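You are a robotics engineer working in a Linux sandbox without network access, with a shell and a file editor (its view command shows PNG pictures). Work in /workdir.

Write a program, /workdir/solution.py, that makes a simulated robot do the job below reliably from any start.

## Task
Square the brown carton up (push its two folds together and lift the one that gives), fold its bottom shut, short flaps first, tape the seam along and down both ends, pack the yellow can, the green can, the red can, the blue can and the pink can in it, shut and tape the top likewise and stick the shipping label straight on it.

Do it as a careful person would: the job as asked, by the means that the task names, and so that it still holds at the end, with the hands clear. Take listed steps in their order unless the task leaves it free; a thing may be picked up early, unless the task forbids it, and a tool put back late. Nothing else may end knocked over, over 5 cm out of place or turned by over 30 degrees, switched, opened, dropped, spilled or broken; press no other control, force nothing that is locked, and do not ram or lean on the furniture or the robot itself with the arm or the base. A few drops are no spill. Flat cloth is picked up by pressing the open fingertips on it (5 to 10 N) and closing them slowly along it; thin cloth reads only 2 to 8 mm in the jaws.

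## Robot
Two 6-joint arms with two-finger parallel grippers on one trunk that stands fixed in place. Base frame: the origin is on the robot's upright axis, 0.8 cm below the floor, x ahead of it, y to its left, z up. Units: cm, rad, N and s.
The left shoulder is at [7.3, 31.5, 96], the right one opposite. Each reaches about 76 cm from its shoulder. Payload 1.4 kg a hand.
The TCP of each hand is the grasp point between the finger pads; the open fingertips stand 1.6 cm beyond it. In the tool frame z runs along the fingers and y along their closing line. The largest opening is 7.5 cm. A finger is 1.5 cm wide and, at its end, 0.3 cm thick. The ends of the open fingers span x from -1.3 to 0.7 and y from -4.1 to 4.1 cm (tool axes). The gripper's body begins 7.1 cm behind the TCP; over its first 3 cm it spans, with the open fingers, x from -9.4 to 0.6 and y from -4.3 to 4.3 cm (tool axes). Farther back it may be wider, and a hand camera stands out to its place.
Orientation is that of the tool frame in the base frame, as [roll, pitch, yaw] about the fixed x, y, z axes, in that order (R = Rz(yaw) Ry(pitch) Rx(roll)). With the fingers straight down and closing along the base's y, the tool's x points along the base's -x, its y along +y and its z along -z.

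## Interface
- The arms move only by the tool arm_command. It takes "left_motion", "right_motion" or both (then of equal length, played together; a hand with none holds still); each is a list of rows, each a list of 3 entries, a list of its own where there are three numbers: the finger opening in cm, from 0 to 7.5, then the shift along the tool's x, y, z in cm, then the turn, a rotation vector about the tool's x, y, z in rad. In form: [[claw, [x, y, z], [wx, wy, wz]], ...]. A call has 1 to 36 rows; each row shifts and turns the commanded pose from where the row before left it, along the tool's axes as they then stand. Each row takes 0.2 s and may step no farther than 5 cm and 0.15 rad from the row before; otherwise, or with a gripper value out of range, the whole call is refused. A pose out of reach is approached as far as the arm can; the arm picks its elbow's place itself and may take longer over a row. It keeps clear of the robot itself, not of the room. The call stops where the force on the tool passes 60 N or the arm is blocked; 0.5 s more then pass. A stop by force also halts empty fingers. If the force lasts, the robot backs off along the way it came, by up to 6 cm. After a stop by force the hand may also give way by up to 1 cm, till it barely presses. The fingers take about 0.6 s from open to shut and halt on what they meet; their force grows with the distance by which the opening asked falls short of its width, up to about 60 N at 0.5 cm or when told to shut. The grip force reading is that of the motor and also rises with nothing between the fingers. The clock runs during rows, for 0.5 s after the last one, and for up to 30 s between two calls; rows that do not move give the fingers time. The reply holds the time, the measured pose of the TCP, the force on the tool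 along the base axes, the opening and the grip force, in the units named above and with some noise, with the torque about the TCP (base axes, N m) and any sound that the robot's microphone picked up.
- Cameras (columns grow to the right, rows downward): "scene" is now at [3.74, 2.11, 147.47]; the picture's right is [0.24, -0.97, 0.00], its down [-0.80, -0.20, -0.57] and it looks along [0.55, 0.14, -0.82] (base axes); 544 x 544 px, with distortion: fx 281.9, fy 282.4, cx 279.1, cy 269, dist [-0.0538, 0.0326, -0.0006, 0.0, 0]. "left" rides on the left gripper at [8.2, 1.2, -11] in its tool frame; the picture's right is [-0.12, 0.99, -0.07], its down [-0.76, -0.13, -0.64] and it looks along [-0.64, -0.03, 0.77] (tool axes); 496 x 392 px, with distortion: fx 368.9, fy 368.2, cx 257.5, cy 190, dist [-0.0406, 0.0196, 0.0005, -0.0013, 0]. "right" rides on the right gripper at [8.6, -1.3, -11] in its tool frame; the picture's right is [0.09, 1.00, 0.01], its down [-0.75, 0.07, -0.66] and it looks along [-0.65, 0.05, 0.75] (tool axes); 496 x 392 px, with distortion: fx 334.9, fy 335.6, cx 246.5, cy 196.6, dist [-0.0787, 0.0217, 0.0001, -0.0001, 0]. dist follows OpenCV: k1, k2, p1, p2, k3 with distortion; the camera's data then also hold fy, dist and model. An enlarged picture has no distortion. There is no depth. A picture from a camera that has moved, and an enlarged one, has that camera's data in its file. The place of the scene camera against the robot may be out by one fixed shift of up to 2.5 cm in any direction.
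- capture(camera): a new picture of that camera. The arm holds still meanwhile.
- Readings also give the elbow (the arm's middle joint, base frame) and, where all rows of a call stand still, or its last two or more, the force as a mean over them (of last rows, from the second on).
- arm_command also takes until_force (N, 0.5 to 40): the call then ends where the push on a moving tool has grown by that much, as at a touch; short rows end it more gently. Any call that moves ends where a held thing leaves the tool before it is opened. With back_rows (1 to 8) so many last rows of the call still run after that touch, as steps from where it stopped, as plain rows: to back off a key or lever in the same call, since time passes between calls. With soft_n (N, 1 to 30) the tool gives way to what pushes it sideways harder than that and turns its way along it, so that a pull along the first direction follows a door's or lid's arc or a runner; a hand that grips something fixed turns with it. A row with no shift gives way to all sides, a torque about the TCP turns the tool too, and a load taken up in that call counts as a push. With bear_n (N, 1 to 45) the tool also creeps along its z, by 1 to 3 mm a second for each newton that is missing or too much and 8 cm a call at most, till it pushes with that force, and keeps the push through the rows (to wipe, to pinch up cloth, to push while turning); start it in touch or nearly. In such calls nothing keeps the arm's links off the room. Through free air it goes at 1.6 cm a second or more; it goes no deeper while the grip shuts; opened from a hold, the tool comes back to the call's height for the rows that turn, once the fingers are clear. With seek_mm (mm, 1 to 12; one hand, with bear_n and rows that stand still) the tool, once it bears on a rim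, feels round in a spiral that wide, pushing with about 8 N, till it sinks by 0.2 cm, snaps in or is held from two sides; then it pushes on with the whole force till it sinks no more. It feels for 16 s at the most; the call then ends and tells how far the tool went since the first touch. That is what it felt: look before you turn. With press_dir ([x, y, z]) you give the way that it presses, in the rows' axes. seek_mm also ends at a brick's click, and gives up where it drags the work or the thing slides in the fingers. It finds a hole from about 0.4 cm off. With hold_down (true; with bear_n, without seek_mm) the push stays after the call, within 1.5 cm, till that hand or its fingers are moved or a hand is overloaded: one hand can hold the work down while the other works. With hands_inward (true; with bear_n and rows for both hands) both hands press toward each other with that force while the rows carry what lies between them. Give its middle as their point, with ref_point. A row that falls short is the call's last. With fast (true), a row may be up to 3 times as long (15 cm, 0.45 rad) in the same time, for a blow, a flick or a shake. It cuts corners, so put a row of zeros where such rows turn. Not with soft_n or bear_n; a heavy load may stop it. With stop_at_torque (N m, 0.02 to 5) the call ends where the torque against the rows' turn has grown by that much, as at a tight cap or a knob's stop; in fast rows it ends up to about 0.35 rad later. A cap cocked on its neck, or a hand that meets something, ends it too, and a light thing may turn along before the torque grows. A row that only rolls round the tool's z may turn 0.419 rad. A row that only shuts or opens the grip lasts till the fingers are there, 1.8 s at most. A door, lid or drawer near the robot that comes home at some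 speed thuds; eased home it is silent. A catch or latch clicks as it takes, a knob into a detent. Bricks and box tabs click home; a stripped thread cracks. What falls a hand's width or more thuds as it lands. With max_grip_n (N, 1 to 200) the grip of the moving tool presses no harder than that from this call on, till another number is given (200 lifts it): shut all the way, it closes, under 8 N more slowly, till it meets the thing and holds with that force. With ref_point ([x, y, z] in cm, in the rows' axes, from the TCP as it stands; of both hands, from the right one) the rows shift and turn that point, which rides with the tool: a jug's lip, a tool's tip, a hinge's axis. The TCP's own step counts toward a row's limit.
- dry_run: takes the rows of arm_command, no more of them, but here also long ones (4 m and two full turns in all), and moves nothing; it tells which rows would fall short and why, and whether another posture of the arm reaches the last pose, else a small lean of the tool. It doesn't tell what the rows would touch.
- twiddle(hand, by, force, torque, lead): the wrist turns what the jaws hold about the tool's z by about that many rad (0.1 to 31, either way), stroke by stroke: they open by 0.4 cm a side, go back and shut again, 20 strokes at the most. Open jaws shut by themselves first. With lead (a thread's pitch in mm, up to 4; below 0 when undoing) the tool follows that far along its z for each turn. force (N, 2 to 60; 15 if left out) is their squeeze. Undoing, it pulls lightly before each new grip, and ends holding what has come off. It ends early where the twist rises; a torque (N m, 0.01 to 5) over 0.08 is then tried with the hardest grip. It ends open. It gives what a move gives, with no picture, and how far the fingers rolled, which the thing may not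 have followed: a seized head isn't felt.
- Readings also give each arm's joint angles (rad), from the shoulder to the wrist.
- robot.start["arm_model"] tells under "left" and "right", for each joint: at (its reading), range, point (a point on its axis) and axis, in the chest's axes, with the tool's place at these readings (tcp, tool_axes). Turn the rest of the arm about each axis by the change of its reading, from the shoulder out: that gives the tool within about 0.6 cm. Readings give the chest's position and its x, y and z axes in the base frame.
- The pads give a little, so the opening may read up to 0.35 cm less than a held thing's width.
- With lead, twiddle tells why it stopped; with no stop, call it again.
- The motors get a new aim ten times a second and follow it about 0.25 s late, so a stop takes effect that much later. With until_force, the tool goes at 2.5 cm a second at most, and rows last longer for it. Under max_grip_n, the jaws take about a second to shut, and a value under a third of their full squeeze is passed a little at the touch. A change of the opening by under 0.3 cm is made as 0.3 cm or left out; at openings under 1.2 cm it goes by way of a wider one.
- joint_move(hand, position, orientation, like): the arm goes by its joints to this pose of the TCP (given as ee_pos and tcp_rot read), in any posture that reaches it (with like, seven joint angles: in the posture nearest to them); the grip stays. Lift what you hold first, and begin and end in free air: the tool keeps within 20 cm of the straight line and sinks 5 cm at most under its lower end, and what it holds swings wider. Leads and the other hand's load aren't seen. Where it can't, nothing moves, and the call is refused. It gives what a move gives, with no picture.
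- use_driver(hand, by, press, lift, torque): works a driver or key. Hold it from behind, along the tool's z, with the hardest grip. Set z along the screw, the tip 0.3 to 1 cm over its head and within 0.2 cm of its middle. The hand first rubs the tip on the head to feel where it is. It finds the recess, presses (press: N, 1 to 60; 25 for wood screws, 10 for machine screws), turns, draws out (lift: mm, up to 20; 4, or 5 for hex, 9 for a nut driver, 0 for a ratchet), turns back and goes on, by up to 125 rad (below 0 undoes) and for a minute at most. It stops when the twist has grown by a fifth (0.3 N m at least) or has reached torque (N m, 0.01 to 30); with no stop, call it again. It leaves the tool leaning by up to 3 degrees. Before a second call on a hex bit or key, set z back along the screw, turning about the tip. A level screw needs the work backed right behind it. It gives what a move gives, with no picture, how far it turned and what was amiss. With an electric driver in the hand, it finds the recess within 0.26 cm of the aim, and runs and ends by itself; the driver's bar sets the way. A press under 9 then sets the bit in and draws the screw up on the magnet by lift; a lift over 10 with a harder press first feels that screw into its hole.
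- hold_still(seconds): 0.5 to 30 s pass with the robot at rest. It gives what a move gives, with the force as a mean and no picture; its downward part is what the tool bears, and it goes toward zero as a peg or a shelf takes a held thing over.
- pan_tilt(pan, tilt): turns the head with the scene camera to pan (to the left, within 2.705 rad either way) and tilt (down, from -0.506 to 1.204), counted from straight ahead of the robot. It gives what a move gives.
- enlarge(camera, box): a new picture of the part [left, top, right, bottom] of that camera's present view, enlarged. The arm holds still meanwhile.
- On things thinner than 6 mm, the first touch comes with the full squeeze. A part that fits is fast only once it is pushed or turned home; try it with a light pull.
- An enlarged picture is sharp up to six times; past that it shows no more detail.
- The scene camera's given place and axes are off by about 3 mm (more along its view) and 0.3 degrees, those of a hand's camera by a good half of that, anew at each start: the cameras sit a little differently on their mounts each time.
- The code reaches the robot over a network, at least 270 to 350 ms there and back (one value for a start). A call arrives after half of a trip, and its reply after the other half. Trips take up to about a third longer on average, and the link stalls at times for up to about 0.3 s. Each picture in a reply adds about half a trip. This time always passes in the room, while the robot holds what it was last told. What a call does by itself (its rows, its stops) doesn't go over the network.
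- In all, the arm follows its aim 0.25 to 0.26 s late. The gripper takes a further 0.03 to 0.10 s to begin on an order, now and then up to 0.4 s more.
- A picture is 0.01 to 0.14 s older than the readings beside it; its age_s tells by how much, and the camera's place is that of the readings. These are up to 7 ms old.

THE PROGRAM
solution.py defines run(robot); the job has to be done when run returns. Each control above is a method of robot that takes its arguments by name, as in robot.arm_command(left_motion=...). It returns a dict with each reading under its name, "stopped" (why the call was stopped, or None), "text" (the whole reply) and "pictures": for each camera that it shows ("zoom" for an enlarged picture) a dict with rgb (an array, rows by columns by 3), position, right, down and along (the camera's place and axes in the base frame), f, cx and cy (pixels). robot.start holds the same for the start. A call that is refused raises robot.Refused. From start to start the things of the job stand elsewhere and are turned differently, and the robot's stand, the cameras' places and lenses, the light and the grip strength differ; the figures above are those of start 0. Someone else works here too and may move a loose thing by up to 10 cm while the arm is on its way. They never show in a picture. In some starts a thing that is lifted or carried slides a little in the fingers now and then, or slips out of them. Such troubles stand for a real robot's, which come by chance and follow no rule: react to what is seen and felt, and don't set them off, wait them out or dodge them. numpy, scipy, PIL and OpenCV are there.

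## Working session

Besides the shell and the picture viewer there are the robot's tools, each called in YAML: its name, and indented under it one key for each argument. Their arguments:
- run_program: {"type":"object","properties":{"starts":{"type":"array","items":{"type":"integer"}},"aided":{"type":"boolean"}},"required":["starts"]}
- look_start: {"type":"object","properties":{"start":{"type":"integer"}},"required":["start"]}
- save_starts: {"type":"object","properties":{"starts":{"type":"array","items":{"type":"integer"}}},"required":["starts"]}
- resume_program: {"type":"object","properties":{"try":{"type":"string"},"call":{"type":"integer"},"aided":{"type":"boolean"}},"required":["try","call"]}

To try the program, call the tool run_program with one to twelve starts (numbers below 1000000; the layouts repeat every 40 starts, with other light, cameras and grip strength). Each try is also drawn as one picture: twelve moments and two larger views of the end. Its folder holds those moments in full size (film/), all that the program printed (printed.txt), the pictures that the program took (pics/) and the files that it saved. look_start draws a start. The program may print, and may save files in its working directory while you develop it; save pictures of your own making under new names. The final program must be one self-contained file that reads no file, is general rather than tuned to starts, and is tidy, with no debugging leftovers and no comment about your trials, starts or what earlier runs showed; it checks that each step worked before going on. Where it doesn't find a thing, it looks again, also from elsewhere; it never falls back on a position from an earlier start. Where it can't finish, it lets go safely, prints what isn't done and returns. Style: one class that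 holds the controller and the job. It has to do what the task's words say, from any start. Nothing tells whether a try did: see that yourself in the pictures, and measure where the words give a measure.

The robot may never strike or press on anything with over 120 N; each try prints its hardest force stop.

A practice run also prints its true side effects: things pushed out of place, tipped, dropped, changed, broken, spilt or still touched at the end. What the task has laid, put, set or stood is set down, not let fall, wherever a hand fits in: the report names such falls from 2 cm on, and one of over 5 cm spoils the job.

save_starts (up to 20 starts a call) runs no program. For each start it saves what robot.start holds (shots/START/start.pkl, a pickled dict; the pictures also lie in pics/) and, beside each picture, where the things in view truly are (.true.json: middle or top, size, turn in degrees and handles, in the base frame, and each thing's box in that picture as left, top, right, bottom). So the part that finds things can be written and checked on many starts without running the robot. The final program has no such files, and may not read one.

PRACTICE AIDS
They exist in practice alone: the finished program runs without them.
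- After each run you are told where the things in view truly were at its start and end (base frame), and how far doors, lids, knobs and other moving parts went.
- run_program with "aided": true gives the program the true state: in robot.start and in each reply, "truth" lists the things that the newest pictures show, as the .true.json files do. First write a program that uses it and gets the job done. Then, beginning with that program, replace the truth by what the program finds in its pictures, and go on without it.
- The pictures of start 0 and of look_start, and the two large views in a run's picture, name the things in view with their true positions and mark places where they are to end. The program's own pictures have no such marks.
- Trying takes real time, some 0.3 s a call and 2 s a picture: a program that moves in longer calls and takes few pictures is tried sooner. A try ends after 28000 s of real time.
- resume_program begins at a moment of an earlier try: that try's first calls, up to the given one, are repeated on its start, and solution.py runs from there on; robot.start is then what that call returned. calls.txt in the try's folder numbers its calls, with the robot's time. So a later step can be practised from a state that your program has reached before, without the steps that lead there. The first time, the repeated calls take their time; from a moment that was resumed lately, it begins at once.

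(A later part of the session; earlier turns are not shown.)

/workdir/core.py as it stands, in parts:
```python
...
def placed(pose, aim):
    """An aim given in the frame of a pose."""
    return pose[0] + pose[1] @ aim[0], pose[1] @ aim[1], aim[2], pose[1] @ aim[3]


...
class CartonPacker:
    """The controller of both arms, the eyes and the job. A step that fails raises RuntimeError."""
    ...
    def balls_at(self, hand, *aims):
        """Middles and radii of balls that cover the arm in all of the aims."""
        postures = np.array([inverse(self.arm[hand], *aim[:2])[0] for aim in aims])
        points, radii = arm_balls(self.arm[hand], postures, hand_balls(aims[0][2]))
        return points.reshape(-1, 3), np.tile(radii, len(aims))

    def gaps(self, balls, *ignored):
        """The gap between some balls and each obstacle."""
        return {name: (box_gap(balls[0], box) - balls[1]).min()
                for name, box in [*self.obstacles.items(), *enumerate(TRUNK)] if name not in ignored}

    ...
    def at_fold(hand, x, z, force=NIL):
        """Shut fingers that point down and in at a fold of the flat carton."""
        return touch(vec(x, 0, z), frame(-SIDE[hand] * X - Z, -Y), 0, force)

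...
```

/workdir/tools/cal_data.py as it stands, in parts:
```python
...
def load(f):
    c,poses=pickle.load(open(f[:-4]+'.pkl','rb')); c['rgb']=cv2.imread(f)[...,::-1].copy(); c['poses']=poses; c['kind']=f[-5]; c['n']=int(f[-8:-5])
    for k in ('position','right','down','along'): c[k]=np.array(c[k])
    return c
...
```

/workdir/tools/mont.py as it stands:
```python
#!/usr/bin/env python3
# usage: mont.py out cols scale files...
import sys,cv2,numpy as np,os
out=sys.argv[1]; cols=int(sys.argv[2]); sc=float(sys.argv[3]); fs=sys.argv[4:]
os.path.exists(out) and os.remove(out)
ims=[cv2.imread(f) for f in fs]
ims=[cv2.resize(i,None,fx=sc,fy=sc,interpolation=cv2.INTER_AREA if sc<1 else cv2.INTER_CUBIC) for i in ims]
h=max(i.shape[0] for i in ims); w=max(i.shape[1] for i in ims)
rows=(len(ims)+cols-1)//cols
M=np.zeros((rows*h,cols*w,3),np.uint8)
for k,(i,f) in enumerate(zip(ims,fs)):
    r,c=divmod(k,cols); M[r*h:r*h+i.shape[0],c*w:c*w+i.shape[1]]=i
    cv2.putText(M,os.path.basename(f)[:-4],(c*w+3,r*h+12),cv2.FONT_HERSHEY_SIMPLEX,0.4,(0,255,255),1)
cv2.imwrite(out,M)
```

```bash
cd /workdir; ls runs/084_start53/p09*jpg runs/084_start53/p1*jpg; rm -f /tmp/m.jpg; python3 tools/mont.py /tmp/m.jpg 3 0.9 runs/084_start53/p089z.jpg runs/084_start53/p095z.jpg runs/084_start53/p098z.jpg runs/084_start53/p103z.jpg runs/084_start44/p117z.jpg runs/084_start44/p122z.jpg; grep "   carton" runs/084_start44/log.txt | cut -c1-100;  grep "   carton" runs/084_start45/log.txt | cut -c1-100; grep "   carton" runs/084_start50/log.txt | cut -c1-100
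```

```text
runs/084_start53/p095z.jpg
runs/084_start53/p098z.jpg
runs/084_start53/p103z.jpg
runs/084_start53/p106z.jpg
runs/084_start53/p109z.jpg
[79]    carton [44.44  3.36 73.1 ] -74 2 [0. 0. 0. 0.]
[108]    carton [44.44  3.36 73.1 ] -74 2.0 [0. 0. 0. 0.]
[114]    carton [42.56  3.56 73.1 ] -80 2.0 [0. 0. 0. 0.]
[117]    carton [42.56  3.56 73.1 ] -80 2.0 [0. 0. 0. 0.]
[122]    carton [43.07  2.17 73.1 ] -81 2.0 [0. 0. 0. 0.]
[125]    carton [43.07  2.17 73.1 ] -81 2.0 [0. 0. 0. 0.]
[128]    carton [43.07  2.17 73.1 ] -81 2.0 [0. 0. 0. 0.]
[80]    carton [37.8   4.29 73.1 ] -36 2 [0. 0. 0. 0.]
[114]    carton [37.8   4.29 73.1 ] -36 2.0 [0. 0. 0. 0.]
[120]    carton [40.73  3.49 73.1 ] -89 2.0 [0. 0. 0. 0.]
[123]    carton [40.73  3.49 73.1 ] -89 2.0 [0. 0. 0. 0.]
[128]    carton [40.52  1.56 73.1 ] -87 2.0 [0. 0. 0. 0.]
[131]    carton [40.52  1.56 73.1 ] -87 2.0 [0. 0. 0. 0.]
[134]    carton [40.52  1.56 73.1 ] -87 2.0 [0. 0. 0. 0.]
[80]    carton [35.24  6.34 74.5 ] -106 2 [0. 0. 0. 0.]
[107]    carton [35.24  6.34 74.5 ] -106 2.0 [0. 0. 0. 0.]
[113]    carton [41.32  5.73 74.5 ] -78 2.0 [0. 0. 0. 0.]
[116]    carton [41.32  5.73 74.5 ] -78 2.0 [0. 0. 0. 0.]
[121]    carton [41.82  2.03 74.5 ] -78 2.0 [0. 0. 0. 0.]
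[124]    carton [41.82  2.03 74.5 ] -78 2.0 [0. 0. 0. 0.]
[127]    carton [41.82  2.03 74.5 ] -78 2.0 [0. 0. 0. 0.]
```

View /tmp/m.jpg

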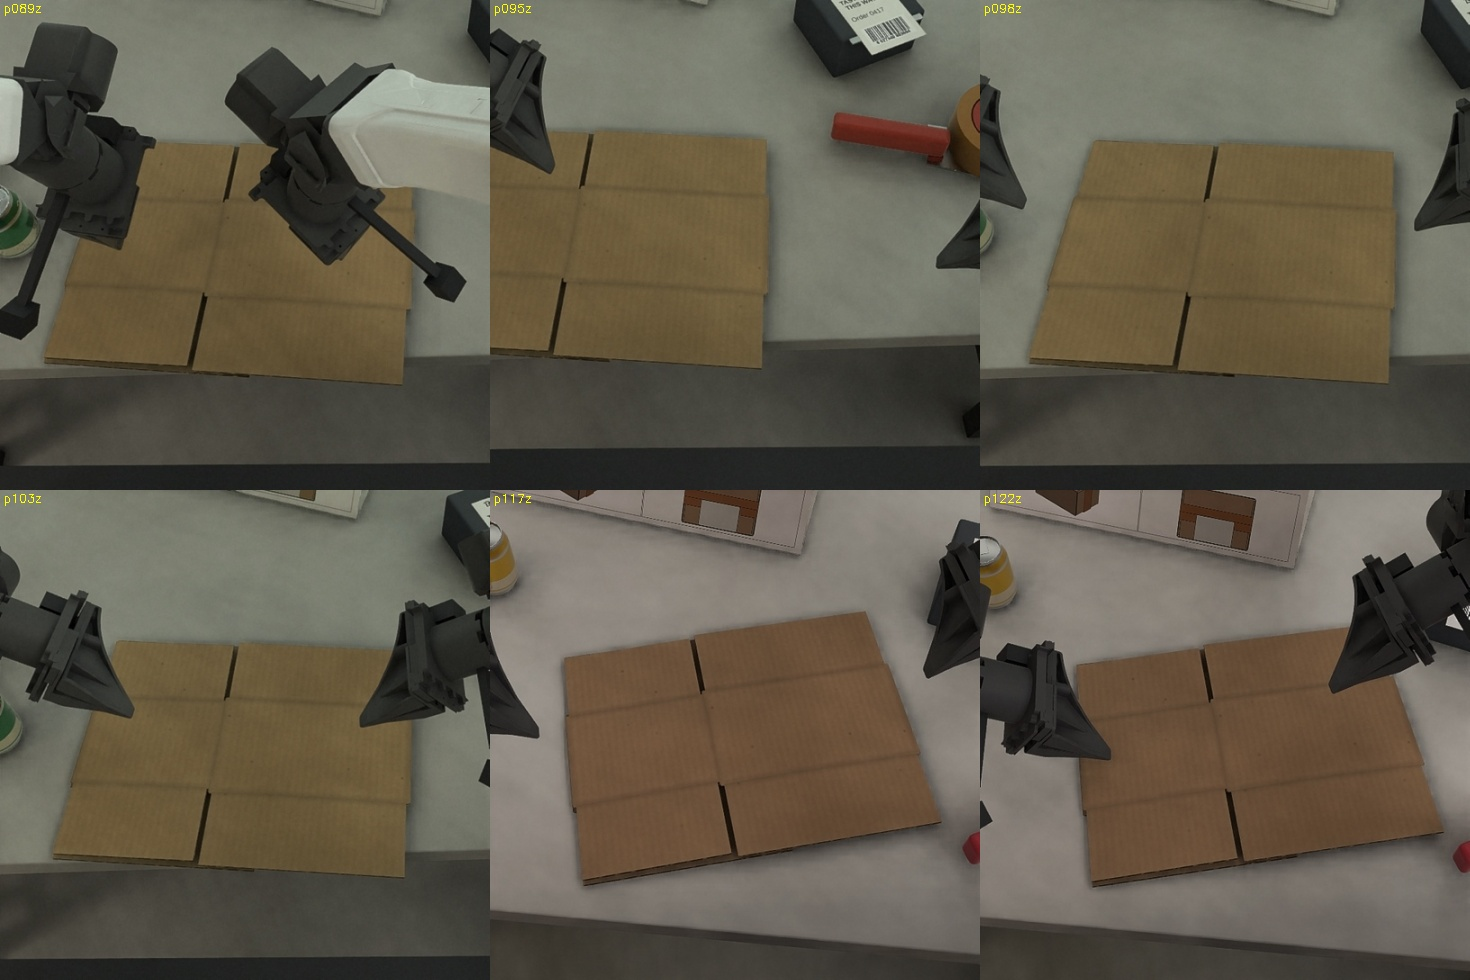

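```bash
cd /workdir; rm -f /tmp/m.jpg; python3 tools/mont.py /tmp/m.jpg 3 0.9 runs/084_start45/p123z.jpg runs/084_start49/p131z.jpg runs/084_start50/p116z.jpg runs/084_start45/film/*12*.png runs/084_start49/film/*12*.png runs/084_start50/film/*12*.png; ls runs/084_start45/film; grep "   carton" runs/084_start49/log.txt | cut -c1-100; for n in 41 43 46 48 60; do grep -A3 "place \[" runs/084_start$n/log.txt | head -1 | cut -c1-100;  grep -B4 "level" runs/084_start$n/log.txt | grep -v TRUE | cut -c1-120; done; sed -n '/^def hand_balls/,/^def box_gap/p' src/00_head.py
```

```text
00_0s.png
01_13s.png
02_31s.png
03_54s.png
04_77s.png
05_98s.png
06_111s.png
07_135s.png
08_150s.png
09_180s.png
10_215s.png
11_254s.png
[79]    carton [40.6   2.21 73.3 ] -66 2 [0. 0. 0. 0.]
[122]    carton [40.6   2.21 73.3 ] -66 2.0 [0. 0. 0. 0.]
[128]    carton [42.42  8.54 73.3 ] -86 2.0 [0. 0. 0. 0.]
[131]    carton [42.42  8.54 73.3 ] -86 2.0 [0. 0. 0. 0.]
[136]    carton [42.01  4.33 73.3 ] -85 2.0 [0. 0. 0. 0.]
[139]    carton [42.01  4.33 73.3 ] -85 2.0 [0. 0. 0. 0.]
[142]    carton [42.01  4.33 73.3 ] -85 2.0 [0. 0. 0. 0.]
[86] place [40.  14.  74.4] -90.0 {'gun handle': 0.3, 'yellow': 0.2, 'green': -1.1, 'red': -2.3, 'bl
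[130]    carton [38.63  9.27 74.3 ] -88 2.0 [0. 0. 0. 0.]
[133]    carton [38.63  9.27 74.3 ] -88 2.0 [0. 0. 0. 0.]
[134] level {'left': np.float64(0.041327627550856505), 'right': np.float64(-0.07668261391128794)}
[86] place [40.   8.  74.1] -105.0 {'gun roll': 0.7, 'green': -1.5}
[104]    carton [40.32  9.07 74.1 ] -102 2.0 [0. 0. 0. 0.]
[107]    carton [40.32  9.07 74.1 ] -102 2.0 [0. 0. 0. 0.]
[108] level {'left': np.float64(0.17136534957829497), 'right': np.float64(0.08686440939818851)}
[87] place [40.   8.  74.3] -90.0 {'gun handle': 0.4, 'yellow': -1.6, 'pink': -3.0}
[129]    carton [41.03  6.73 74.3 ] -92 2.0 [0. 0. 0. 0.]
[132]    carton [41.03  6.73 74.3 ] -92 2.0 [0. 0. 0. 0.]
[133] level {'left': np.float64(0.07371228392696594), 'right': np.float64(0.3285860360841326)}
[86] place [42.  10.  74.8] -90.0 {'yellow': -0.5, 'green': 0.9, 'red': -2.3, 'blue': -0.9}
[124]    carton [39.63  9.09 74.7 ] -89 2.0 [0. 0. 0. 0.]
[127]    carton [39.63  9.09 74.7 ] -89 2.0 [0. 0. 0. 0.]
[128] level {'left': np.float64(0.054213103218629044), 'right': np.float64(0.02064269842382771)}
[86] place [42.  18.  73.4] -97.0 {'gun handle': 0.9, 'yellow': -3.0, 'green': -4.7, 'blue': -1.2, '
[120]    carton [42.11 16.77 73.4 ] -95 2.0 [0. 0. 0. 0.]
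[123]    carton [42.11 16.77 73.4 ] -95 2.0 [0. 0. 0. 0.]
[124] level {'left': np.float64(0.2295220820378887), 'right': np.float64(0.14423819163518203)}
def hand_balls(opening):
    """Balls (x, y, z, radius) in the tool frame that cover the gripper and its camera."""
    w = opening / 2
    half = np.array([(-0.3, w + 0.1, 0.8, 0.9), (-1, w + 0.2, -1.5, 1.5), (-1.8, w + 0.4, -4.3, 2.3),
                     (-5, w + 0.6, -6, 2), (-1.7, 2, -9, 2.9), (-7, 2, -9, 2.9)])
    middle = [(-4.4, 0, -13, 3.5), (-4.4, 0, -17, 4.5), (8.6, 0, -11.7, 2.5), (3.5, 0, -11.5, 1.6)]
    return np.vstack([middle, half, half * vec(1, -1, 1, 1)])


def arm_balls(arm, postures, balls):
    """Middles and radii of balls that cover the arm and the given balls on its tool."""
    _, (elbow, fore), (_, wrist), (neck, _), (p, tool) = links(arm, postures)
    arm = [elbow, neck + wrist @ vec(-6.7, 0, 0)] + [elbow + fore @ vec(-6, 0, z) for z in (4, 9, 14, 19, 24.5)]
    on_tool = p[:, None] + np.einsum('nij,kj->nki', tool, balls[:, :3])
    return np.hstack([np.stack(arm, 1), on_tool]), np.r_[5, 4.7, 4, 3.5, 3.5, 3.5, 4.5, balls[:, 3]]


def box_gap(points, box):[ WARN:0@0.010] global loadsave.cpp:275 findDecoder imread_('runs/084_start45/film/*12*.png'): can't open/read file: check file path/integrity
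[ WARN:0@0.015] global loadsave.cpp:275 findDecoder imread_('runs/084_start50/film/*12*.png'): can't open/read file: check file path/integrity
Traceback (most recent call last):
  File "/workdir/tools/mont.py", line 7, in <module>
    ims=[cv2.resize(i,None,fx=sc,fy=sc,interpolation=cv2.INTER_AREA if sc<1 else cv2.INTER_CUBIC) for i in ims]
         ~~~~~~~~~~^^^^^^^^^^^^^^^^^^^^^^^^^^^^^^^^^^^^^^^^^^^^^^^^^^^^^^^^^^^^^^^^^^^^^^^^^^^^^^
cv2.error: OpenCV(4.12.0) /io/opencv/modules/imgproc/src/resize.cpp:4208: error: (-215:Assertion failed) !ssize.empty() in function 'resize'
```

View /tmp/m.jpg

```text
The path /tmp/m.jpg does not exist. Please provide a valid path.
```

```bash
cd /workdir; rm -f /tmp/m.jpg; python3 tools/mont.py /tmp/m.jpg 3 0.9 runs/084_start45/p123z.jpg runs/084_start49/p131z.jpg runs/084_start50/p116z.jpg; cat > /tmp/a.py <<'E'
import sys; sys.path.insert(0,"/workdir/tools"); from o import *
import glob,json
for n,k in ((44,117),(45,123),(49,131),(50,116),(53,98)):
    p=pickle.load(open(f'/workdir/runs/084_start{n}/p{k:03d}z.pkl','rb')); s=CartonPacker.__new__(CartonPacker); s.__dict__.update(p['state'])
    for h,x in (('left',-12),('right',27)):
        for z in (4.3,0):
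            g=s.gaps(s.balls_at(h,placed(s.carton,s.at_fold(h,x,z))),'table','carton'); print(n,h,z,{k:round(float(v),1) for k,v in g.items() if v<2})
E
python3 /tmp/a.py; cat tools/o.py
```

```text
44 left 4.3 {}
44 left 0 {}
44 right 4.3 {'feeder': -0.1}
44 right 0 {'gun roll': 1.4, 'feeder': -2.4}
45 left 4.3 {}
45 left 0 {'pink': 1.9}
45 right 4.3 {'feeder': -0.0}
45 right 0 {'feeder': -3.0}
49 left 4.3 {}
49 left 0 {}
49 right 4.3 {'feeder': 0.0}
49 right 0 {'feeder': -2.4}
50 left 4.3 {}
50 left 0 {}
50 right 4.3 {'feeder': 0.1}
50 right 0 {'feeder': -2.1}
53 left 4.3 {'green': -0.9, 'pink': 1.8}
53 left 0 {'green': -3.4, 'red': 2.0, 'blue': 1.8, 'pink': -2.5}
53 right 4.3 {}
53 right 0 {}
import sys,glob,os; sys.path.insert(0,'/workdir'); os.environ['OMP_NUM_THREADS']='1'
from core import *
def rundir(r=None): return sorted(glob.glob('/workdir/runs/*'),key=os.path.getmtime)[-1] if r is None else glob.glob('/workdir/runs/'+str(r).zfill(3)+('' if 'start' in str(r) else '_*'))[0]
def loadf(f):
    c=pickle.load(open(f[:-4]+'.pkl','rb')); c['rgb']=cv2.imread(f)[...,::-1].copy(); t=os.path.dirname(f)+'/truth_'+os.path.basename(f)[1:-5]+'.json'
    c['truth']={a['name']:a for a in json.load(open(t))} if os.path.exists(t) else {}; return c
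def loadp(run,n): return loadf(glob.glob(rundir(run)+'/p%03d?.jpg'%n)[0])
def shot_truth(k):
    return {t['name']:t for f in glob.glob(f'/workdir/shots/{k}/pics/*.true.json') for t in json.load(open(f))['things']}
def draw(im,c,P,col=(0,255,255),r=1):
    for u in project(c,np.array(P)).reshape(-1,2): cv2.circle(im,(int(u[0]*8),int(u[1]*8)),r*8,col,-1,cv2.LINE_AA,3)
def sheet(ims,cols,size=None,f='/tmp/m.jpg'):
    ims=[cv2.resize(i,size,interpolation=cv2.INTER_AREA) for i in ims] if size else list(ims); ims+=[ims[0]*0]*(-len(ims)%cols)
    cv2.imwrite(f,np.vstack([np.hstack(ims[i:i+cols]) for i in range(0,len(ims),cols)]))
```

View /tmp/m.jpg

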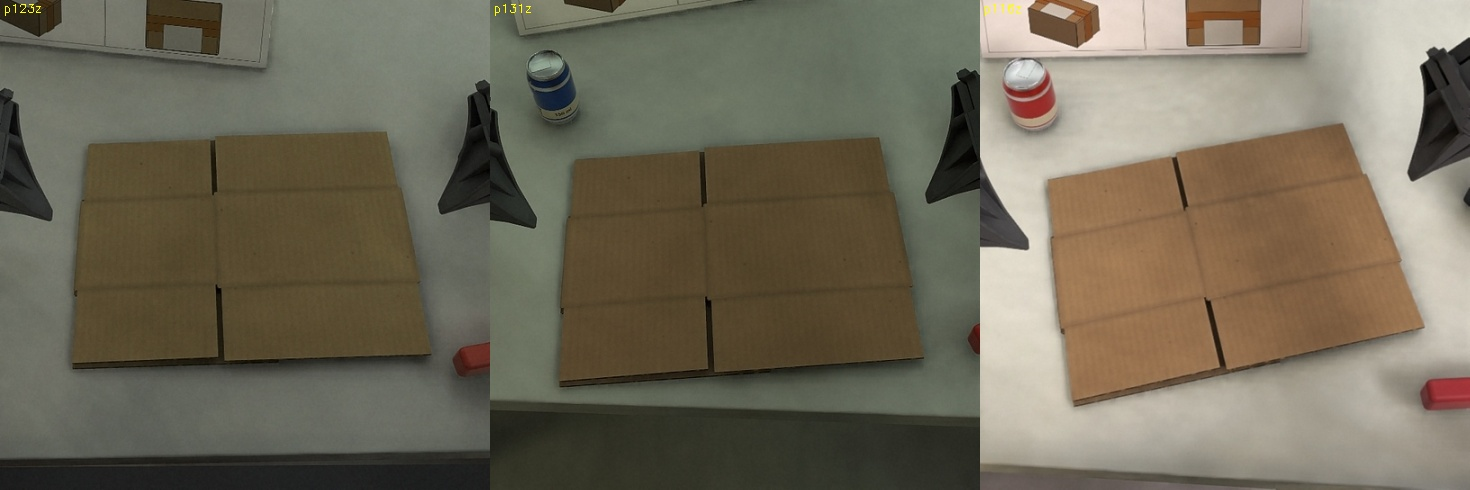

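```bash
cd /workdir; cat src/55_fold.py; for n in 41 43; do echo == $n; cat runs/084_start$n/log.txt | cut -c1-200 | sed -n '/level/,$p' | grep -v TRUE; done
```

```text
    # ------------------------------------------------------------------ folding

    def fold_bottom_short_flaps(self):
        """Folds both at once, and then so far into the carton that they spring back to level."""
        def fork(hand, angle, radius=6.3, force=0):
            return on_flap(SIDE[hand] * X, 0.3 * Y, angle, radius, force, np.interp(angle, (60, 80), (4, 0)))

        def poke(hand, angle, radius=3.6, force=0):
            return on_flap(SIDE[hand] * X, 0.3 * Y, angle, radius, force, 0, np.interp(angle, (90, 140), (8, 2)))

        self.approach(**{hand: lambda hand=hand: fork(hand, -12, 9.5) for hand in HANDS})
        self.move_both(self.carton, fork, [(-12, 9), (-12,), (-5,)] + [(a, 6.3, min(a / 5, 3)) for a in range(0, 101, 5)], step=0.6)
        self.move_both(self.carton, lambda hand, a: on_flap(SIDE[hand] * X, 0.3 * Y, a, 6.3), [(85,), (65,), (45,)])
        self.move_both(self.carton, poke, [(45,)])
        self.flaps[:2] = 65
        self.see_carton()
        for deepest in (150, 160, 165):
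            angles = np.linspace(55, deepest, 10)
            self.move_both(self.carton, poke, [(a, 3.6, np.interp(a, (60, 120), (0, 4))) for a in angles], step=1, dwell=2)
            self.move_both(self.carton, poke, [(a,) for a in angles[::-2]] + [(45, 4), (20, 10)])
            self.flaps[:2] = 92
            self.see_carton()
            if self.flaps[:2].min() > 88:
                return
        raise RuntimeError('the short flaps do not stay down')

    def turn_carton(self, goal):
        """Leads the carton by a long flap to a pose."""
        def reach(grasp):
            return self.margin(grasp[0], *[placed(pose, changed(grasp[1], 5 * Z)) for pose in poses])

        poses = [between(self.carton, goal, t) for t in np.linspace(0, 1, 7)]
        hand, pinch = max(((hand, (vec(x, y * WIDTH / 2, 6), frame(lean * X - Z, camera * X), 5, NIL))
                           for hand, x, y, lean, camera in product(HANDS, (-5, 5), (-1, 1), (-0.5, 0.5), (-1, 1))), key=reach)
        self.park(OTHER[hand])
        self.approach(**{hand: lambda: changed(pinch, 5 * Z)})
        self.move(self.carton, **{hand: [changed(pinch, 4 * Z), pinch]})
        self.grip(0, hand)
        self.move(**{hand: [placed(pose, changed(pinch, opening=0)) for pose in poses]})
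        self.grip(5, hand)
        self.nudge(hand, 5 * Z)
        self.carton = goal
        self.see_carton()

    @staticmethod
    def long_fork(hand, angle, radius=6.3, force=0, give=0, opening=None):
        """The aim for folding the long flap on the hand's own side."""
        opening = np.interp(angle, (60, 80), (3.5, 0)) if opening is None else opening
        tilt, lean = (np.interp(angle, (0, 45), (18, 26)), 0.25) if hand == 'left' else (28, 0.2)
        out = -SIDE[hand] * Y
        return on_flap(out, lean * X, angle, radius, force, opening, tilt, -give * np.cos(rad(angle)) * out)

    def fold_bottom_long_flaps(self):
        """Creases one after the other, while the other hand keeps the carton from sliding."""
        fork = self.long_fork
        stroke = [(a, np.interp(a, (80, 95), (5, 8))) for a in (15, 30, 45, 60, 70, 80, 90, 95)]
        self.approach(**{hand: lambda hand=hand: fork(hand, 0, 9.5, give=-1.5) for hand in HANDS})
        self.move(self.carton, right=[fork('right', 0, give=-1.2), fork('right', 0)],
                  left=[fork('left', 0, 3.5, give=-0.8), fork('left', 0, 3.5)])
        self.move(self.carton, 0.8, right=[fork('right', a, 6.3, f, 0.7) for a, f in stroke],
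                  left=[fork('left', 0, 3.5, f * max(np.cos(rad(a)), 0)) for a, f in stroke], dwell=1)
        self.snap('right', self.carton[0])  #DEV
        self.move(self.carton, 2, right=[fork('right', a, opening=0) for a in (75, 60, 45, 30)] + [fork('right', 20, 3.2, opening=0)],
                  left=[fork('left', 0, 3.5, give=-1), fork('left', 0, give=-1.2)])
        self.flaps[2] = 48
        self.see_carton()
        self.move(self.carton, 0.8, left=fork('left', 0),
                  right=[fork('right', a, 3.2, f, opening=0) for a, f in ((45, 2), (60, 6), (75, 9), (92, 14))])
        anchor = fork('right', 92, 3.2, 14)
        self.move(self.carton, 0.8, left=[fork('left', a, 6.3, f, 1) for a, f in stroke],
                  right=[changed(anchor, force=anchor[3] + f * max(np.cos(rad(a)), 0) * Y) for a, f in stroke], dwell=1)
        self.snap('left', self.carton[0])  #DEV
        self.move(self.carton, 2, left=[fork('left', a, opening=0) for a in (75, 60, 45, 30)] + [fork('left', 20, 9, opening=0)],
                  right=[fork('right', a, 3.2, opening=0) for a in (75, 60, 45, 30)] + [fork('right', 0, 9, opening=0)])
        self.flaps[3] = 48
        self.see_carton()
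        if self.flaps[2:].min() < 35:
            raise RuntimeError('the long flaps are not creased')

    def turn_carton_over(self):
        """Lifts it between a left fingertip, as the pivot, and the open right fingers, which roll it round."""
        def pivot(height, gap=0, force=0):
            way = turn(1, -rad(np.interp(height, (12, 29), (20, 60)))) @ -Z
            return touch(vec(0, wall + gap, height), frame(0.4 * way - Y, -X - way[0] * Z), 0, -force * Y)

        def roller(height, roll, tilt, gap=0, force=0):
            axes = turn(0, -rad(tilt)) @ turn(1, rad(roll + 12)) @ frame(Y, X)
            return touch(vec(0, -wall - gap - 2.6 * np.sin(rad(tilt)), height), axes, 5, force * Y)

        wall, start, top, end, squeeze = (WIDTH + BOARD) / 2, 11.4, 29, 7.6, 10
        down = (-(HEIGHT + FLAP) * Z, EYE)
        self.approach(left=lambda: placed(down, pivot(start + 2, 4)), right=lambda: placed(down, roller(start + 2, 22, 18, 4)))
        foot, goal = (self.carton[0] + down[0], self.carton[1]), (self.bench, turn(2, rad(-16)))
        self.move(foot, 0.7, left=[pivot(start, 2), pivot(start), pivot(start, 0, squeeze)],
                  right=[roller(start, 10, 18, 2), roller(start, 0, 18), roller(start, 0, 18, 0, squeeze)], dwell=1)
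        self.show('squeezed')  #DEV
        self.move(left=[placed(foot, pivot(20, 0, squeeze)), placed(goal, pivot(top, 0, squeeze))],
                  right=[placed(foot, roller(20, 0, 13, 0, squeeze)), placed(goal, roller(top, 0, 0, 0, squeeze))])
        self.show('lifted'); self.snap('lifted', goal[0] + 29 * Z)  #DEV
        self.move(goal, right=[roller(top, roll, 0, 0, squeeze) for roll in range(30, 181, 30)])
        self.show('rolled'); self.snap('rolled', goal[0] + 29 * Z)  #DEV
        self.move(goal, left=[pivot(height, 0, squeeze) for height in (18, end + 1)],
                  right=[roller(height, 180, 20, 0, squeeze) for height in (18, end + 1)])
        self.move(goal, 0.5, left=[pivot(end - 0.3, 0, squeeze), pivot(end - 0.3)],
                  right=[roller(end - 0.3, 180, 20, 0, squeeze), roller(end - 0.3, 180, 20)])
        self.move(goal, left=[pivot(end, 2), pivot(end + 6, 4)], right=[roller(end, 180, 20, 2), roller(end + 6, 180, 20, 4)])
        self.stance, self.flaps = 'upright', np.zeros(4)
        self.carton, self.shear = (goal[0] + (HEIGHT + BOARD) * Z, goal[1]), 180 - self.shear
        self.see_carton()

    def fold_top_short_flaps(self):
        """Folds one after the other onto the cans, and leaves one left fingertip on each, since they spring back."""
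        def near(angle, radius=5, force=0, give=0):
            return on_flap(-X, 0.3 * Y, angle, radius, force, np.interp(angle, (60, 80), (3, 0)), 40,
                           vec(give * np.cos(rad(angle)), -0.5, 0))

        def far(angle, radius=6.2, force=0, give=0):
            return on_flap(X, -0.3 * Y, angle, radius, force, 4, min(angle / 5, 12) - radius,
                           vec(-give * np.cos(rad(angle)), 0.5, 0))

        def bridge(angle, force=0):
            return on_flap(X, -0.3 * Y, angle, 6.9, force, 7.5, 0, 4.2 * Y)

        down = 90 + 8 * (self.carton[0][2] - 0.5 - self.cans['pink'][2])
        stroke = [(a, np.interp(a, (35, 60), (6, 4))) for a in (10, 20, 30, 45, 60, 75, 90, down)]
        self.approach(left=lambda: far(0, 9.5, give=-2), right=lambda: near(0, 9.5, give=-2))
        self.move(self.carton, right=[near(0, give=-1.3), near(0)], left=[far(0, 3, give=-1.3), far(0, 3)])
        self.move(self.carton, 0.6, right=[near(a, 5, f, 0.5) for a, f in stroke] + [near(down, 5, 15)],
                  left=[far(0, 3, f * max(np.cos(rad(a)), 0)) for a, f in stroke])
        self.show('near')  #DEV
        self.move(self.carton, left=[far(0, 3, give=-1.3), far(0, give=-1.5)])
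        self.flaps[0] = down
        self.see_carton()
        hold, along = self.aim['right'], self.carton[1][:, 0]
        self.move(self.carton, left=far(0))
        self.move(step=0.6, left=[placed(self.carton, far(a, 6.2, f, 1)) for a, f in stroke],
                  right=[changed(hold, force=hold[3] + f * max(np.cos(rad(a)), 0) * along) for a, f in stroke])
        self.show('far'); self.snap('down', self.carton[0], 16)  #DEV
        self.move(self.carton, left=[far(a) for a in (80, 65, 50, 35)] + [bridge(35)])
        self.flaps[1] = 55
        self.see_carton()
        self.move(self.carton, 0.6, left=[bridge(a) for a in np.linspace(40, down, 6)] + [bridge(down, 18)])
        self.log('bridge', (self.tip('left') - self.carton[0]) @ self.carton[1]); self.picture('left')  #DEV
        self.move(self.carton, right=[changed(near(down), way) for way in (NIL, vec(-4, -1, 2), vec(-7, -2, 10))])
        self.flaps[:2] = down
        self.see_carton()
        if self.flaps[:2].min() < 85:
            raise RuntimeError('a short flap sprang up')

    def fold_top_long_flaps(self):
        """The right hand folds its flap and keeps it down, so that the left one is free to crease the other."""
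        def right(angle, radius=5, force=0, give=0):
            return on_flap(-Y, 0.2 * X, angle, radius, force, np.interp(angle, (30, 50), (2, 0)),
                           np.interp(angle, (70, 90), (42, 38)), 6.5 * X + give * np.cos(rad(angle)) * Y)

        def left(*arguments, **options):
            return placed((5.5 * X, EYE), self.long_fork('left', *arguments, **options))

        angles = (15, 30, 40, 50, 60, 70, 80, 90)
        self.travel('right', right(0, 9, give=-2.5), self.carton)
        self.move(self.carton, right=[right(0, give=-1.2), right(0)])
        hold, across = self.aim['left'], self.carton[1][:, 1]
        self.move(step=0.8, right=[placed(self.carton, right(a, 5, 6, 0.7)) for a in angles],
                  left=[changed(hold, force=hold[3] - 5 * np.cos(rad(a)) * across) for a in angles])
        self.show('right'); self.snap('right', self.carton[0], 16)  #DEV
        self.move(left=[changed(hold), changed(hold, 10 * Z + across)])
        anchor = on_flap(-Y, 0.2 * X, 91, 5, 14, 0, 28, 6.5 * X)
        self.move(self.carton, right=anchor)
        self.flaps[:3] = 90
        self.travel('left', left(0, 9.5, give=-1.5), self.carton)
        self.see_carton()
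        hold = self.aim['right']
        self.move(self.carton, left=[left(0, give=-1.2), left(0)])
        self.move(step=0.8, left=[placed(self.carton, left(a, 6.3, 5, 1)) for a in angles], dwell=1,
                  right=[changed(hold, force=hold[3] + 5 * np.cos(rad(a)) * across) for a in angles])
        self.show('left'); self.snap('left', self.carton[0], 16)  #DEV
        self.move(self.carton, 2, left=[left(95, 6.3, 8)] + [left(a, opening=0) for a in (75, 60, 45, 30)] + [left(20, 10, opening=0)])
        self.flaps[3] = 48
        self.see_carton()

    def slide_shut_carton(self, goal):
        """Both hands lead the carton to a pose as they press on its top; then the right one lets go."""
        p, axes = self.carton
        holds = {hand: placed((-p @ axes, axes.T), changed(self.aim[hand], force=-12 * Z)) for hand in HANDS}
        self.move(**{hand: [placed(between(self.carton, goal, t), holds[hand]) for t in (0, 0.5, 1)] for hand in HANDS},
                  step=0.8)
        self.move(goal, right=[changed(holds['right']), changed(holds['right'], vec(4, -6, 3))])
        self.move(goal, left=changed(holds['left'], force=-24 * Z))
        self.carton = goal

    def turn_shut_carton(self, goal):
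        def press(hand, height, force=0):
            return touch(vec(0, -5.5 * SIDE[hand], height + 0.2), self.long_fork(hand, 90)[1], 0, -force * Z)

        self.approach(**{hand: lambda hand=hand: press(hand, 5) for hand in HANDS})
        self.move_both(self.carton, press, [(0,), (0, 12)])
        self.slide_shut_carton(goal)
        self.move(goal, left=[press('left', 0), press('left', 7)])
        self.park('left')
        self.see_carton()
== 41
[134] level {'left': np.float64(0.041327627550856505), 'right': np.float64(-0.07668261391128794)}
[137] lifted | l [38.1 19.5 74.7] lag [-0.2 -0.3  0.3] F [  0. -17.  -3.] w 0.0 | r [ 39.4 -15.3  79. ] lag [-0.  -0.1  0.2] F [-1. 19. -4.] w 0.0
[138]    carton [38.73  9.37 74.3 ] -88 17.7 [0. 0. 0. 0.]
[139] 104 | l [38.3 19.8 74.5] lag [-0.1 -0.2  0.1] F [ 0. -3. -2.] w 0.0 | r [38.8  3.6 88.9] lag [-0.2  0.7  0.2] F [-0.  1. -3.] w 0.0
[144]    carton [38.72  4.76 74.3 ] -87 54.8 [0. 0. 0. 0.]
[144] CHECKPOINT opened t 284.7
[148]    carton [38.72  4.76 74.3 ] -87 54.8 [0. 0. 0. 0.]
[155]    carton [38.63 -0.89 93.  ] -72 59.9 [ 0.  -0.9  0.2  3.8]
[155] CHECKPOINT stood t 313.0
[158]    carton [38.63 -0.89 93.  ] -72 59.9 [ 0.  -0.9  0.2  3.8]
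[166]    carton [38.7   0.29 93.  ] -90 89.2 [0.2 0.3 0.2 3.7]
[166] CHECKPOINT squaring the carton up t 335.4
[169]    carton [38.7   0.29 93.  ] -90 89.2 [0.2 0.3 0.2 3.7]
[173]    carton [38.   -0.25 93.  ] -91 90.6 [ 0.3 -4.   0.2  3.6]
[176]    carton [36.8  -0.63 93.  ] -94 93.0 [ 2.2 -3.9  0.2  3.6]
[179]    carton [35.48 -1.   93.  ] -98 94.2 [ 1.8 -3.5  0.2  3.6]
[182]    carton [34.24 -1.37 93.  ] -102 94.7 [ 1.6 -3.1  0.2  3.5]
[182] FAILED f(); s.save(k) | self.fold_bottom_short_flaps() | raise RuntimeError('the short flaps do not stay down') | RuntimeError: the short flaps do not stay down
[182] CHECKPOINT end t 376.6
== 43
[108] level {'left': np.float64(0.17136534957829497), 'right': np.float64(0.08686440939818851)}
[111] lifted | l [42.3 19.1 74.5] lag [-0.3 -0.4  0.2] F [ -3. -16.  -2.] w 0.0 | r [ 34.8 -15.   78.6] lag [-0.5 -0.1 -0.2] F [ 4. 19. -3.] w 0.0
[112]    carton [40.52  8.97 74.1 ] -102 15.7 [0. 0. 0. 0.]
[113] 104 | l [43.2 19.5 74.4] lag [0.4 0.1 0.1] F [-1. -4. -3.] w 0.0 | r [39.3  3.2 89. ] lag [0.1 0.6 0.3] F [ 0.  1. -3.] w 0.0
[118]    carton [38.84  4.46 74.1 ] -101 53.7 [0. 0. 0. 0.]
[118] CHECKPOINT opened t 210.5
[121]    carton [38.84  4.46 74.1 ] -101 53.7 [0. 0. 0. 0.]
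[128]    carton [37.62 -0.64 92.7 ] -72 56.4 [ 0.  -0.7  0.2  3.8]
[128] CHECKPOINT stood t 237.2
[131]    carton [37.62 -0.64 92.7 ] -72 56.4 [ 0.  -0.7  0.2  3.8]
[139]    carton [38.9   0.19 92.7 ] -89 88.9 [-0.5 -0.2  0.2  3.5]
[139] CHECKPOINT squaring the carton up t 260.8
[142]    carton [38.9   0.19 92.7 ] -89 88.9 [-0.5 -0.2  0.2  3.5]
[146]    carton [38.1   0.09 92.7 ] -88 87.9 [-2.8 -1.2  0.2  3.5]
[149]    carton [36.39 -0.18 92.7 ] -89 91.4 [ 2.1 -3.6  0.2  3.5]
[152]    carton [34.7  -0.49 92.7 ] -93 93.8 [ 1.1 -3.7  0.2  3.5]
[155]    carton [33.19 -0.77 92.7 ] -98 95.2 [ 0.9 -3.   0.2  3.5]
[155] FAILED f(); s.save(k) | self.fold_bottom_short_flaps() | raise RuntimeError('the short flaps do not stay down') | RuntimeError: the short flaps do not stay down
[155] CHECKPOINT end t 301.2
```

```bash
cd /workdir; rm -f /tmp/m.jpg; python3 tools/mont.py /tmp/m.jpg 3 0.9 runs/084_start41/p169z.jpg runs/084_start41/p173z.jpg runs/084_start43/p146z.jpg;  for n in 48 60; do echo == $n; cat runs/084_start$n/log.txt | cut -c1-200 | sed -n '/squaring the carton up/,$p' | grep -v TRUE | head -4; done; cat runs/084_start46/log.txt | cut -c1-190 | sed -n '/squaring the carton up/,$p' | grep -v TRUE
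```

```text
== 48
[159] CHECKPOINT squaring the carton up t 308.1
[162]    carton [38.8  -0.11 93.4 ] -90 89.2 [0.1 0.6 0.1 3.3]
[166]    carton [39.   -0.41 93.4 ] -90 89.2 [-2.6 -2.   0.1  3.3]
[169]    carton [36.7  -0.48 93.4 ] -90 89.4 [ 0.1 -0.9  0.1  3.3]
== 60
[155] CHECKPOINT squaring the carton up t 297.2
[158]    carton [38.9   0.19 92.  ] -89 88.2 [-0.5  0.9  0.   3.2]
[162]    carton [39.2   0.31 92.  ] -90 90.1 [-2.3 -1.8  0.   3.2]
[165]    carton [36.9   0.49 92.  ] -90 89.9 [-0.6 -0.5  0.   3.2]
[164] CHECKPOINT squaring the carton up t 336.4
[167]    carton [38.7   0.05 92.9 ] -88 87.6 [-0.2  0.5  0.1  1.8]
[171]    carton [39.    0.09 92.9 ] -89 87.4 [53.6 54.1 -0.6 -0.5]
[174]    carton [39.2  -0.11 92.9 ] -89 87.4 [97.5 97.8 -0.4 -0.6]
[174] CHECKPOINT shorts t 359.9
[177]    carton [39.2  -0.11 92.9 ] -89 87.4 [97.5 97.8 -0.4 -0.6]
[183]    carton [41.22 -0.9  92.9 ] -16 87.4 [93.8 95.   0.  -0.5]
[186]    carton [41.22 -0.9  92.9 ] -16 87.4 [93.8 95.   0.  -0.5]
[191]    carton [41.62 -0.1  92.9 ] -16 87.4 [89.3 88.5 48.2  2.4]
[196]    carton [41.8   0.54 92.9 ] -15 87.4 [89.  89.  52.7 48.6]
[196] CHECKPOINT folding its bottom shut t 409.5
[203]    carton [41.8   0.54 92.9 ] -15 87.4 [89.  89.  52.7 48.6]
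[205]    carton [41.8   0.34 92.9 ] -15 87.4 [90.  90.  90.3 90.3]
[209] roll [11.5 -6.   8.  -6. ] at [10.58  0.08 -5.85] F [-5.  1. -2.] lean 6 rips 0
[210] roll [10.58 -1.   14.   -3.    1.  ] at [10.84  0.28 -0.47] F [-3. -0.  0.] lean 15 rips 2
[211] roll [10.84 -0.5  14.   -2.7   0.5 ] at [10.77  0.14  0.23] F [-3. -0.  0.] lean 15 rips 0
[212] roll [10.84 -0.1  14.   -2.7   0.5 ] at [10.71  0.14  0.29] F [-3. -0.  0.] lean 14 rips 0
[213] roll [10.84  0.3  14.   -2.7   0.5 ] at [10.73  0.1   0.47] F [-3. -0.  1.] lean 14 rips 0
[214] roll [10.84  0.7  14.   -2.7   0.5 ] at [10.56  0.1   1.  ] F [-2.  0.  0.] lean 14 rips 0
[215] roll [10.84  1.1  14.   -2.7   0.5 ] at [10.21  0.16  1.46] F [-2.  0. -0.] lean 13 rips 0
[216] roll [10.84  1.5  14.   -2.7   0.5 ] at [9.91 0.17 1.78] F [-2.  0. -0.] lean 13 rips 0
[217] roll [10.84  1.9  14.   -2.7   0.5 ] at [8.69 0.26 2.21] F [-1.  1. -1.] lean 11 rips 0
[218] TEXT heard: snap, rip
[218] roll [ 8.19  2.21 14.   -0.5  -5.  ] at [6.91 0.13 2.11] F [ 0. -0. -5.] lean 12 rips 1
[219] roll [ 5.34  2.11  3.   -1.   -6.  ] at [4.83 0.05 2.08] F [-1. -0. -6.] lean 2 rips 1
[224] roll [-8.7   2.08 43.   -1.   -3.  ] at [-9.25  0.29  2.18] F [ 1.  1. -4.] lean 42 rips 6
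[225] roll [-9.5   2.18 45.   -0.5  -2.7 ] at [-9.99  0.21  2.21] F [ 1.  1. -4.] lean 44 rips 1
[226] roll [-10.     2.18  45.    -0.5   -2.7 ] at [-10.42   0.28   2.2 ] F [-0. -0. -2.] lean 44 rips 0
[227] roll [-10.5    2.18  45.    -0.5   -2.7 ] at [-10.99   0.22   2.18] F [ 0.  0. -3.] lean 44 rips 0
[228] roll [-11.     2.18  45.    -0.5   -2.7 ] at [-11.53   0.27   2.24] F [ 1.  1. -4.] lean 44 rips 0
[229] roll [-11.5    2.18  45.    -0.5   -2.7 ] at [-12.52   0.35   1.85] F [ 1.  1. -4.] lean 43 rips 0
[230] roll [-12.     2.18  45.    -0.5   -2.7 ] at [-13.37  -0.01   0.73] F [ 1.  0. -2.] lean 43 rips 1
[231] roll [-13.37   0.48  54.     4.    -1.  ] at [-12.91  -0.65   0.02] F [ 3.  0. -0.] lean 55 rips 0
[232] roll [-12.91  -4.02  54.     4.5   -1.5 ] at [-12.99  -0.33  -4.37] F [ 6.  2. -2.] lean 54 rips 2
[233] TEXT heard: snap
[233] roll [-13.49  -4.67  28.     5.  ] at [-13.1    0.64  -3.62] F [ 6.  2. -3.] lean 29 rips 0
[234] roll [-16.49   7.    30.  ] at [-16.69   0.3    7.14] F [ 1.  1. -2.] lean 30 rips 0
[243] CHECKPOINT taping the bottom t 517.8
[246]    carton [41.7   0.14 92.9 ] -15 87.4 [90.  90.  90.3 90.2]
[247] squeezed | l [43.4  7.5 85.9] lag [-0.3 -0.2  0.2] F [-3. -8.  0.] w 0.0 | r [39.8 -7.8 86.6] lag [0.4 0.3 0.9] F [ 0.  7. -1.] w 4.95
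[248] lifted | l [ 42.8   7.2 103.2] lag [-0.3 -0.3 -0.1] F [-4. -7. -0.] w 0.0 | r [ 38.6  -7.4 102.2] lag [-0.2  0.1 -1.1] F [1. 7. 2.] w 4.98
[250] rolled | l [ 43.1   7.4 103.3] lag [-0.  -0.1 -0. ] F [-4. -8. -1.] w 0.0 | r [ 38.2  -7.1 103.8] lag [-0.6  0.4  0.5] F [ 4.  7. -2.] w 4.98
[255]    carton [43.2  -0.25 85.7 ] -14 87.4 [ 0.9 -0.8  8.4  1.4]
[255] CHECKPOINT turning the carton over t 550.6
[258]    carton [43.2  -0.25 85.7 ] -14 87.4 [ 0.9 -0.8  8.4  1.4]
[264]    carton [38.22  9.03 85.7 ] -18 87.4 [ 0.9 -0.8  8.4 -0.4]
[265] CHECKPOINT yellow t 573.2
[269] gripped | l [44.2 42.6 80.1] lag [-0.3 -0.  -0.3] F [-0. -0.  1.] w 5.61
[272]    carton [38.22  9.03 85.7 ] -18 87.4 [ 0.9 -0.8  8.4 -0.4]
[276] in | l [43.4  3.4 77.8] lag [-0.2 -0.1 -0.1] F [-1.  1.  1.] w 5.61
[278] set | l [43.7  4.7 81.2] lag [-0.7  0.2 -0.7] F [-0.  1.  2.] w 6.51
[280]    carton [37.99  8.76 85.7 ] -17 87.4 [ 0.9 -0.8  5.1 -0.4] ('y', [6.6, -3.2], 0)
[280] CHECKPOINT green t 600.3
[284] gripped | l [43.6 51.9 80.7] lag [-0.4 -0.2 -0.4] F [-0. -0.  2.] w 5.58
[287]    carton [37.99  8.76 85.7 ] -17 87.4 [ 0.9 -0.8  5.1 -0.4] ('y', [6.6, -3.2], 0)
[291] in | l [36.5  5.2 77.8] lag [-0.2 -0.2 -0.1] F [0. 1. 2.] w 5.58
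[293] set | l [36.6  6.6 82. ] lag [-0.5 -0.  -0.7] F [1. 1. 4.] w 6.48
[295]    carton [37.99  8.76 85.7 ] -17 87.4 [ 0.9 -0.8  5.2 -0.4] ('y', [6.6, -3.2], 0) ('g', [-0.2, -3.5], 0)
[295] CHECKPOINT red t 629.2
[299] gripped | l [66.  26.8 79.9] lag [-0.3 -0.  -0.5] F [-1.  0.  2.] w 5.58
[307] gripped | l [49.5 28.3 80.7] lag [-0.4  0.1 -0.5] F [-1.  0.  2.] w 5.55
[310]    carton [37.99  8.76 85.7 ] -17 87.4 [ 0.9 -0.8  5.2 -0.4] ('y', [6.6, -3.2], 0) ('g', [-0.2, -3.5], 0)
[314] in | l [30.   7.3 77.8] lag [-0.3 -0.1 -0.1] F [0. 1. 2.] w 5.55
[316] set | l [30.   8.8 81.8] lag [-0.6  0.1 -0.8] F [1. 1. 6.] w 6.45
[318]    carton [37.99  8.76 85.7 ] -17 87.4 [ 0.9 -0.8  5.2 -0.4] ('y', [6.6, -3.2], 0) ('g', [-0.2, -3.5], 0) ('r', [-7.0, -3.4], 0)
[318] CHECKPOINT blue t 676.8
[322] gripped | l [33.3 38.1 80.8] lag [-0.2  0.  -0.3] F [ 0. -0.  3.] w 5.58
[325]    carton [37.99  8.76 85.7 ] -17 87.4 [ 0.9 -0.8  5.2 -0.4] ('y', [6.6, -3.2], 0) ('g', [-0.2, -3.5], 0) ('r', [-7.0, -3.4], 0)
[329] in | l [42.6 11.3 77.1] lag [-0.2 -0.1 -0.3] F [-0.  0.  2.] w 5.58
[331] set | l [42.4 11.3 81.5] lag [-0.5  0.  -0.6] F [-0.  0.  3.] w 6.48
[333]    carton [37.99  8.76 85.7 ] -17 87.4 [ 0.9 -0.8  5.2 -0.4] ('y', [6.6, -3.2], 0) ('g', [-0.2, -3.5], 0) ('r', [-7.0, -3.4], 0) ('b', [4.1, 4.2], 0)
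[333] CHECKPOINT pink t 706.1
[337] gripped | l [23.9 33.9 80.8] lag [-0.3 -0.  -0.3] F [ 0. -0.  5.] w 5.58
[340]    carton [37.99  8.76 85.7 ] -17 87.4 [ 0.9 -0.8  5.2 -0.4] ('y', [6.6, -3.2], 0) ('g', [-0.2, -3.5], 0) ('r', [-7.0, -3.4], 0) ('b', [4.1, 4.2], 0)
[344] in | l [35.2 13.6 77.2] lag [-0.2  0.  -0.1] F [-0.  0.  2.] w 5.55
[346] set | l [35.  13.7 81.7] lag [-0.4  0.1 -0.3] F [-0.  0.  3.] w 6.54
[348]    carton [37.99  8.76 85.7 ] -17 87.4 [ 0.9 -0.8  5.2 -0.4] ('y', [6.6, -3.2], 0) ('g', [-0.2, -3.5], 0) ('r', [-7.0, -3.4], 0) ('b', [4.1, 4.2], 0) ('p', [-3.8, 4.4], 0)
[348] CHECKPOINT packing the cans t 734.3
[351]    carton [37.99  8.76 85.7 ] -17 87.4 [ 0.9 -0.8  5.2 -0.4] ('y', [6.6, -3.2], 0) ('g', [-0.2, -3.5], 0) ('r', [-7.0, -3.4], 0) ('b', [4.1, 4.2], 0) ('p', [-3.8, 4.4], 0)
[357]    carton [38.79  5.6  85.7 ] -1 87.4 [ 0.9 -0.8  5.2  1.5] ('y', [6.6, -3.1], 0) ('g', [-0.2, -3.4], 0) ('r', [-7.0, -3.4], 0) ('b', [3.9, 4.2], 0) ('p', [-3.8, 4.4], 0)
[357] CHECKPOINT turned t 749.5
[360]    carton [38.79  5.6  85.7 ] -1 87.4 [ 0.9 -0.8  5.2  1.5] ('y', [6.6, -3.1], 0) ('g', [-0.2, -3.4], 0) ('r', [-7.0, -3.4], 0) ('b', [3.9, 4.2], 0) ('p', [-3.8, 4.4], 0)
[362] near | l [50.7  6.5 88.6] lag [3.1 0.5 0.3] F [-6. -0.  4.] w 4.11 | r [30.4  6.8 85.6] lag [-2.8  1.6  0.3] F [ 12.   3. -25.] w 0.27
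[364]    carton [43.15  6.6  85.7 ] -3 87.4 [-38.3   2.3   5.2   1.5] ('y', [6.5, -3.1], 0) ('g', [-0.3, -3.4], 0) ('r', [-7.1, -3.4], 0) ('b', [3.9, 4.2], 0) ('p', [-3.8, 4.4], 0)
[366] far | l [51.   6.4 90.1] lag [ 5.4 -0.5  4.6] F [ -4.  -2. -15.] w 4.08 | r [30.7  6.9 85.7] lag [-2.4  1.7  0.4] F [ 11.   2. -24.] w 0.27
[369]    carton [43.42  6.9  85.7 ] -2 87.4 [-39.    2.3   5.2   1.4] ('y', [6.5, -3.0], 0) ('g', [-0.3, -3.4], 0) ('r', [-7.1, -3.4], 0) ('b', [3.8, 4.3], 0) ('p', [-3.9, 4.4], 0)
[370] bridge [6.73 2.67 3.08]
[373]    carton [38.76  5.39 85.7 ] 0 87.4 [-36.5   2.3   5.3   1.4] ('y', [6.5, -3.0], 7) ('g', [-0.4, -3.4], 7) ('r', [-7.1, -3.4], 8) ('b', [3.8, 4.3], 8) ('p', [-2.7, 4.7], 20)
[373] FAILED f(); s.save(k) | self.fold_top_short_flaps() | raise RuntimeError('a short flap sprang up') | RuntimeError: a short flap sprang up
[373] CHECKPOINT end t 791.6
```

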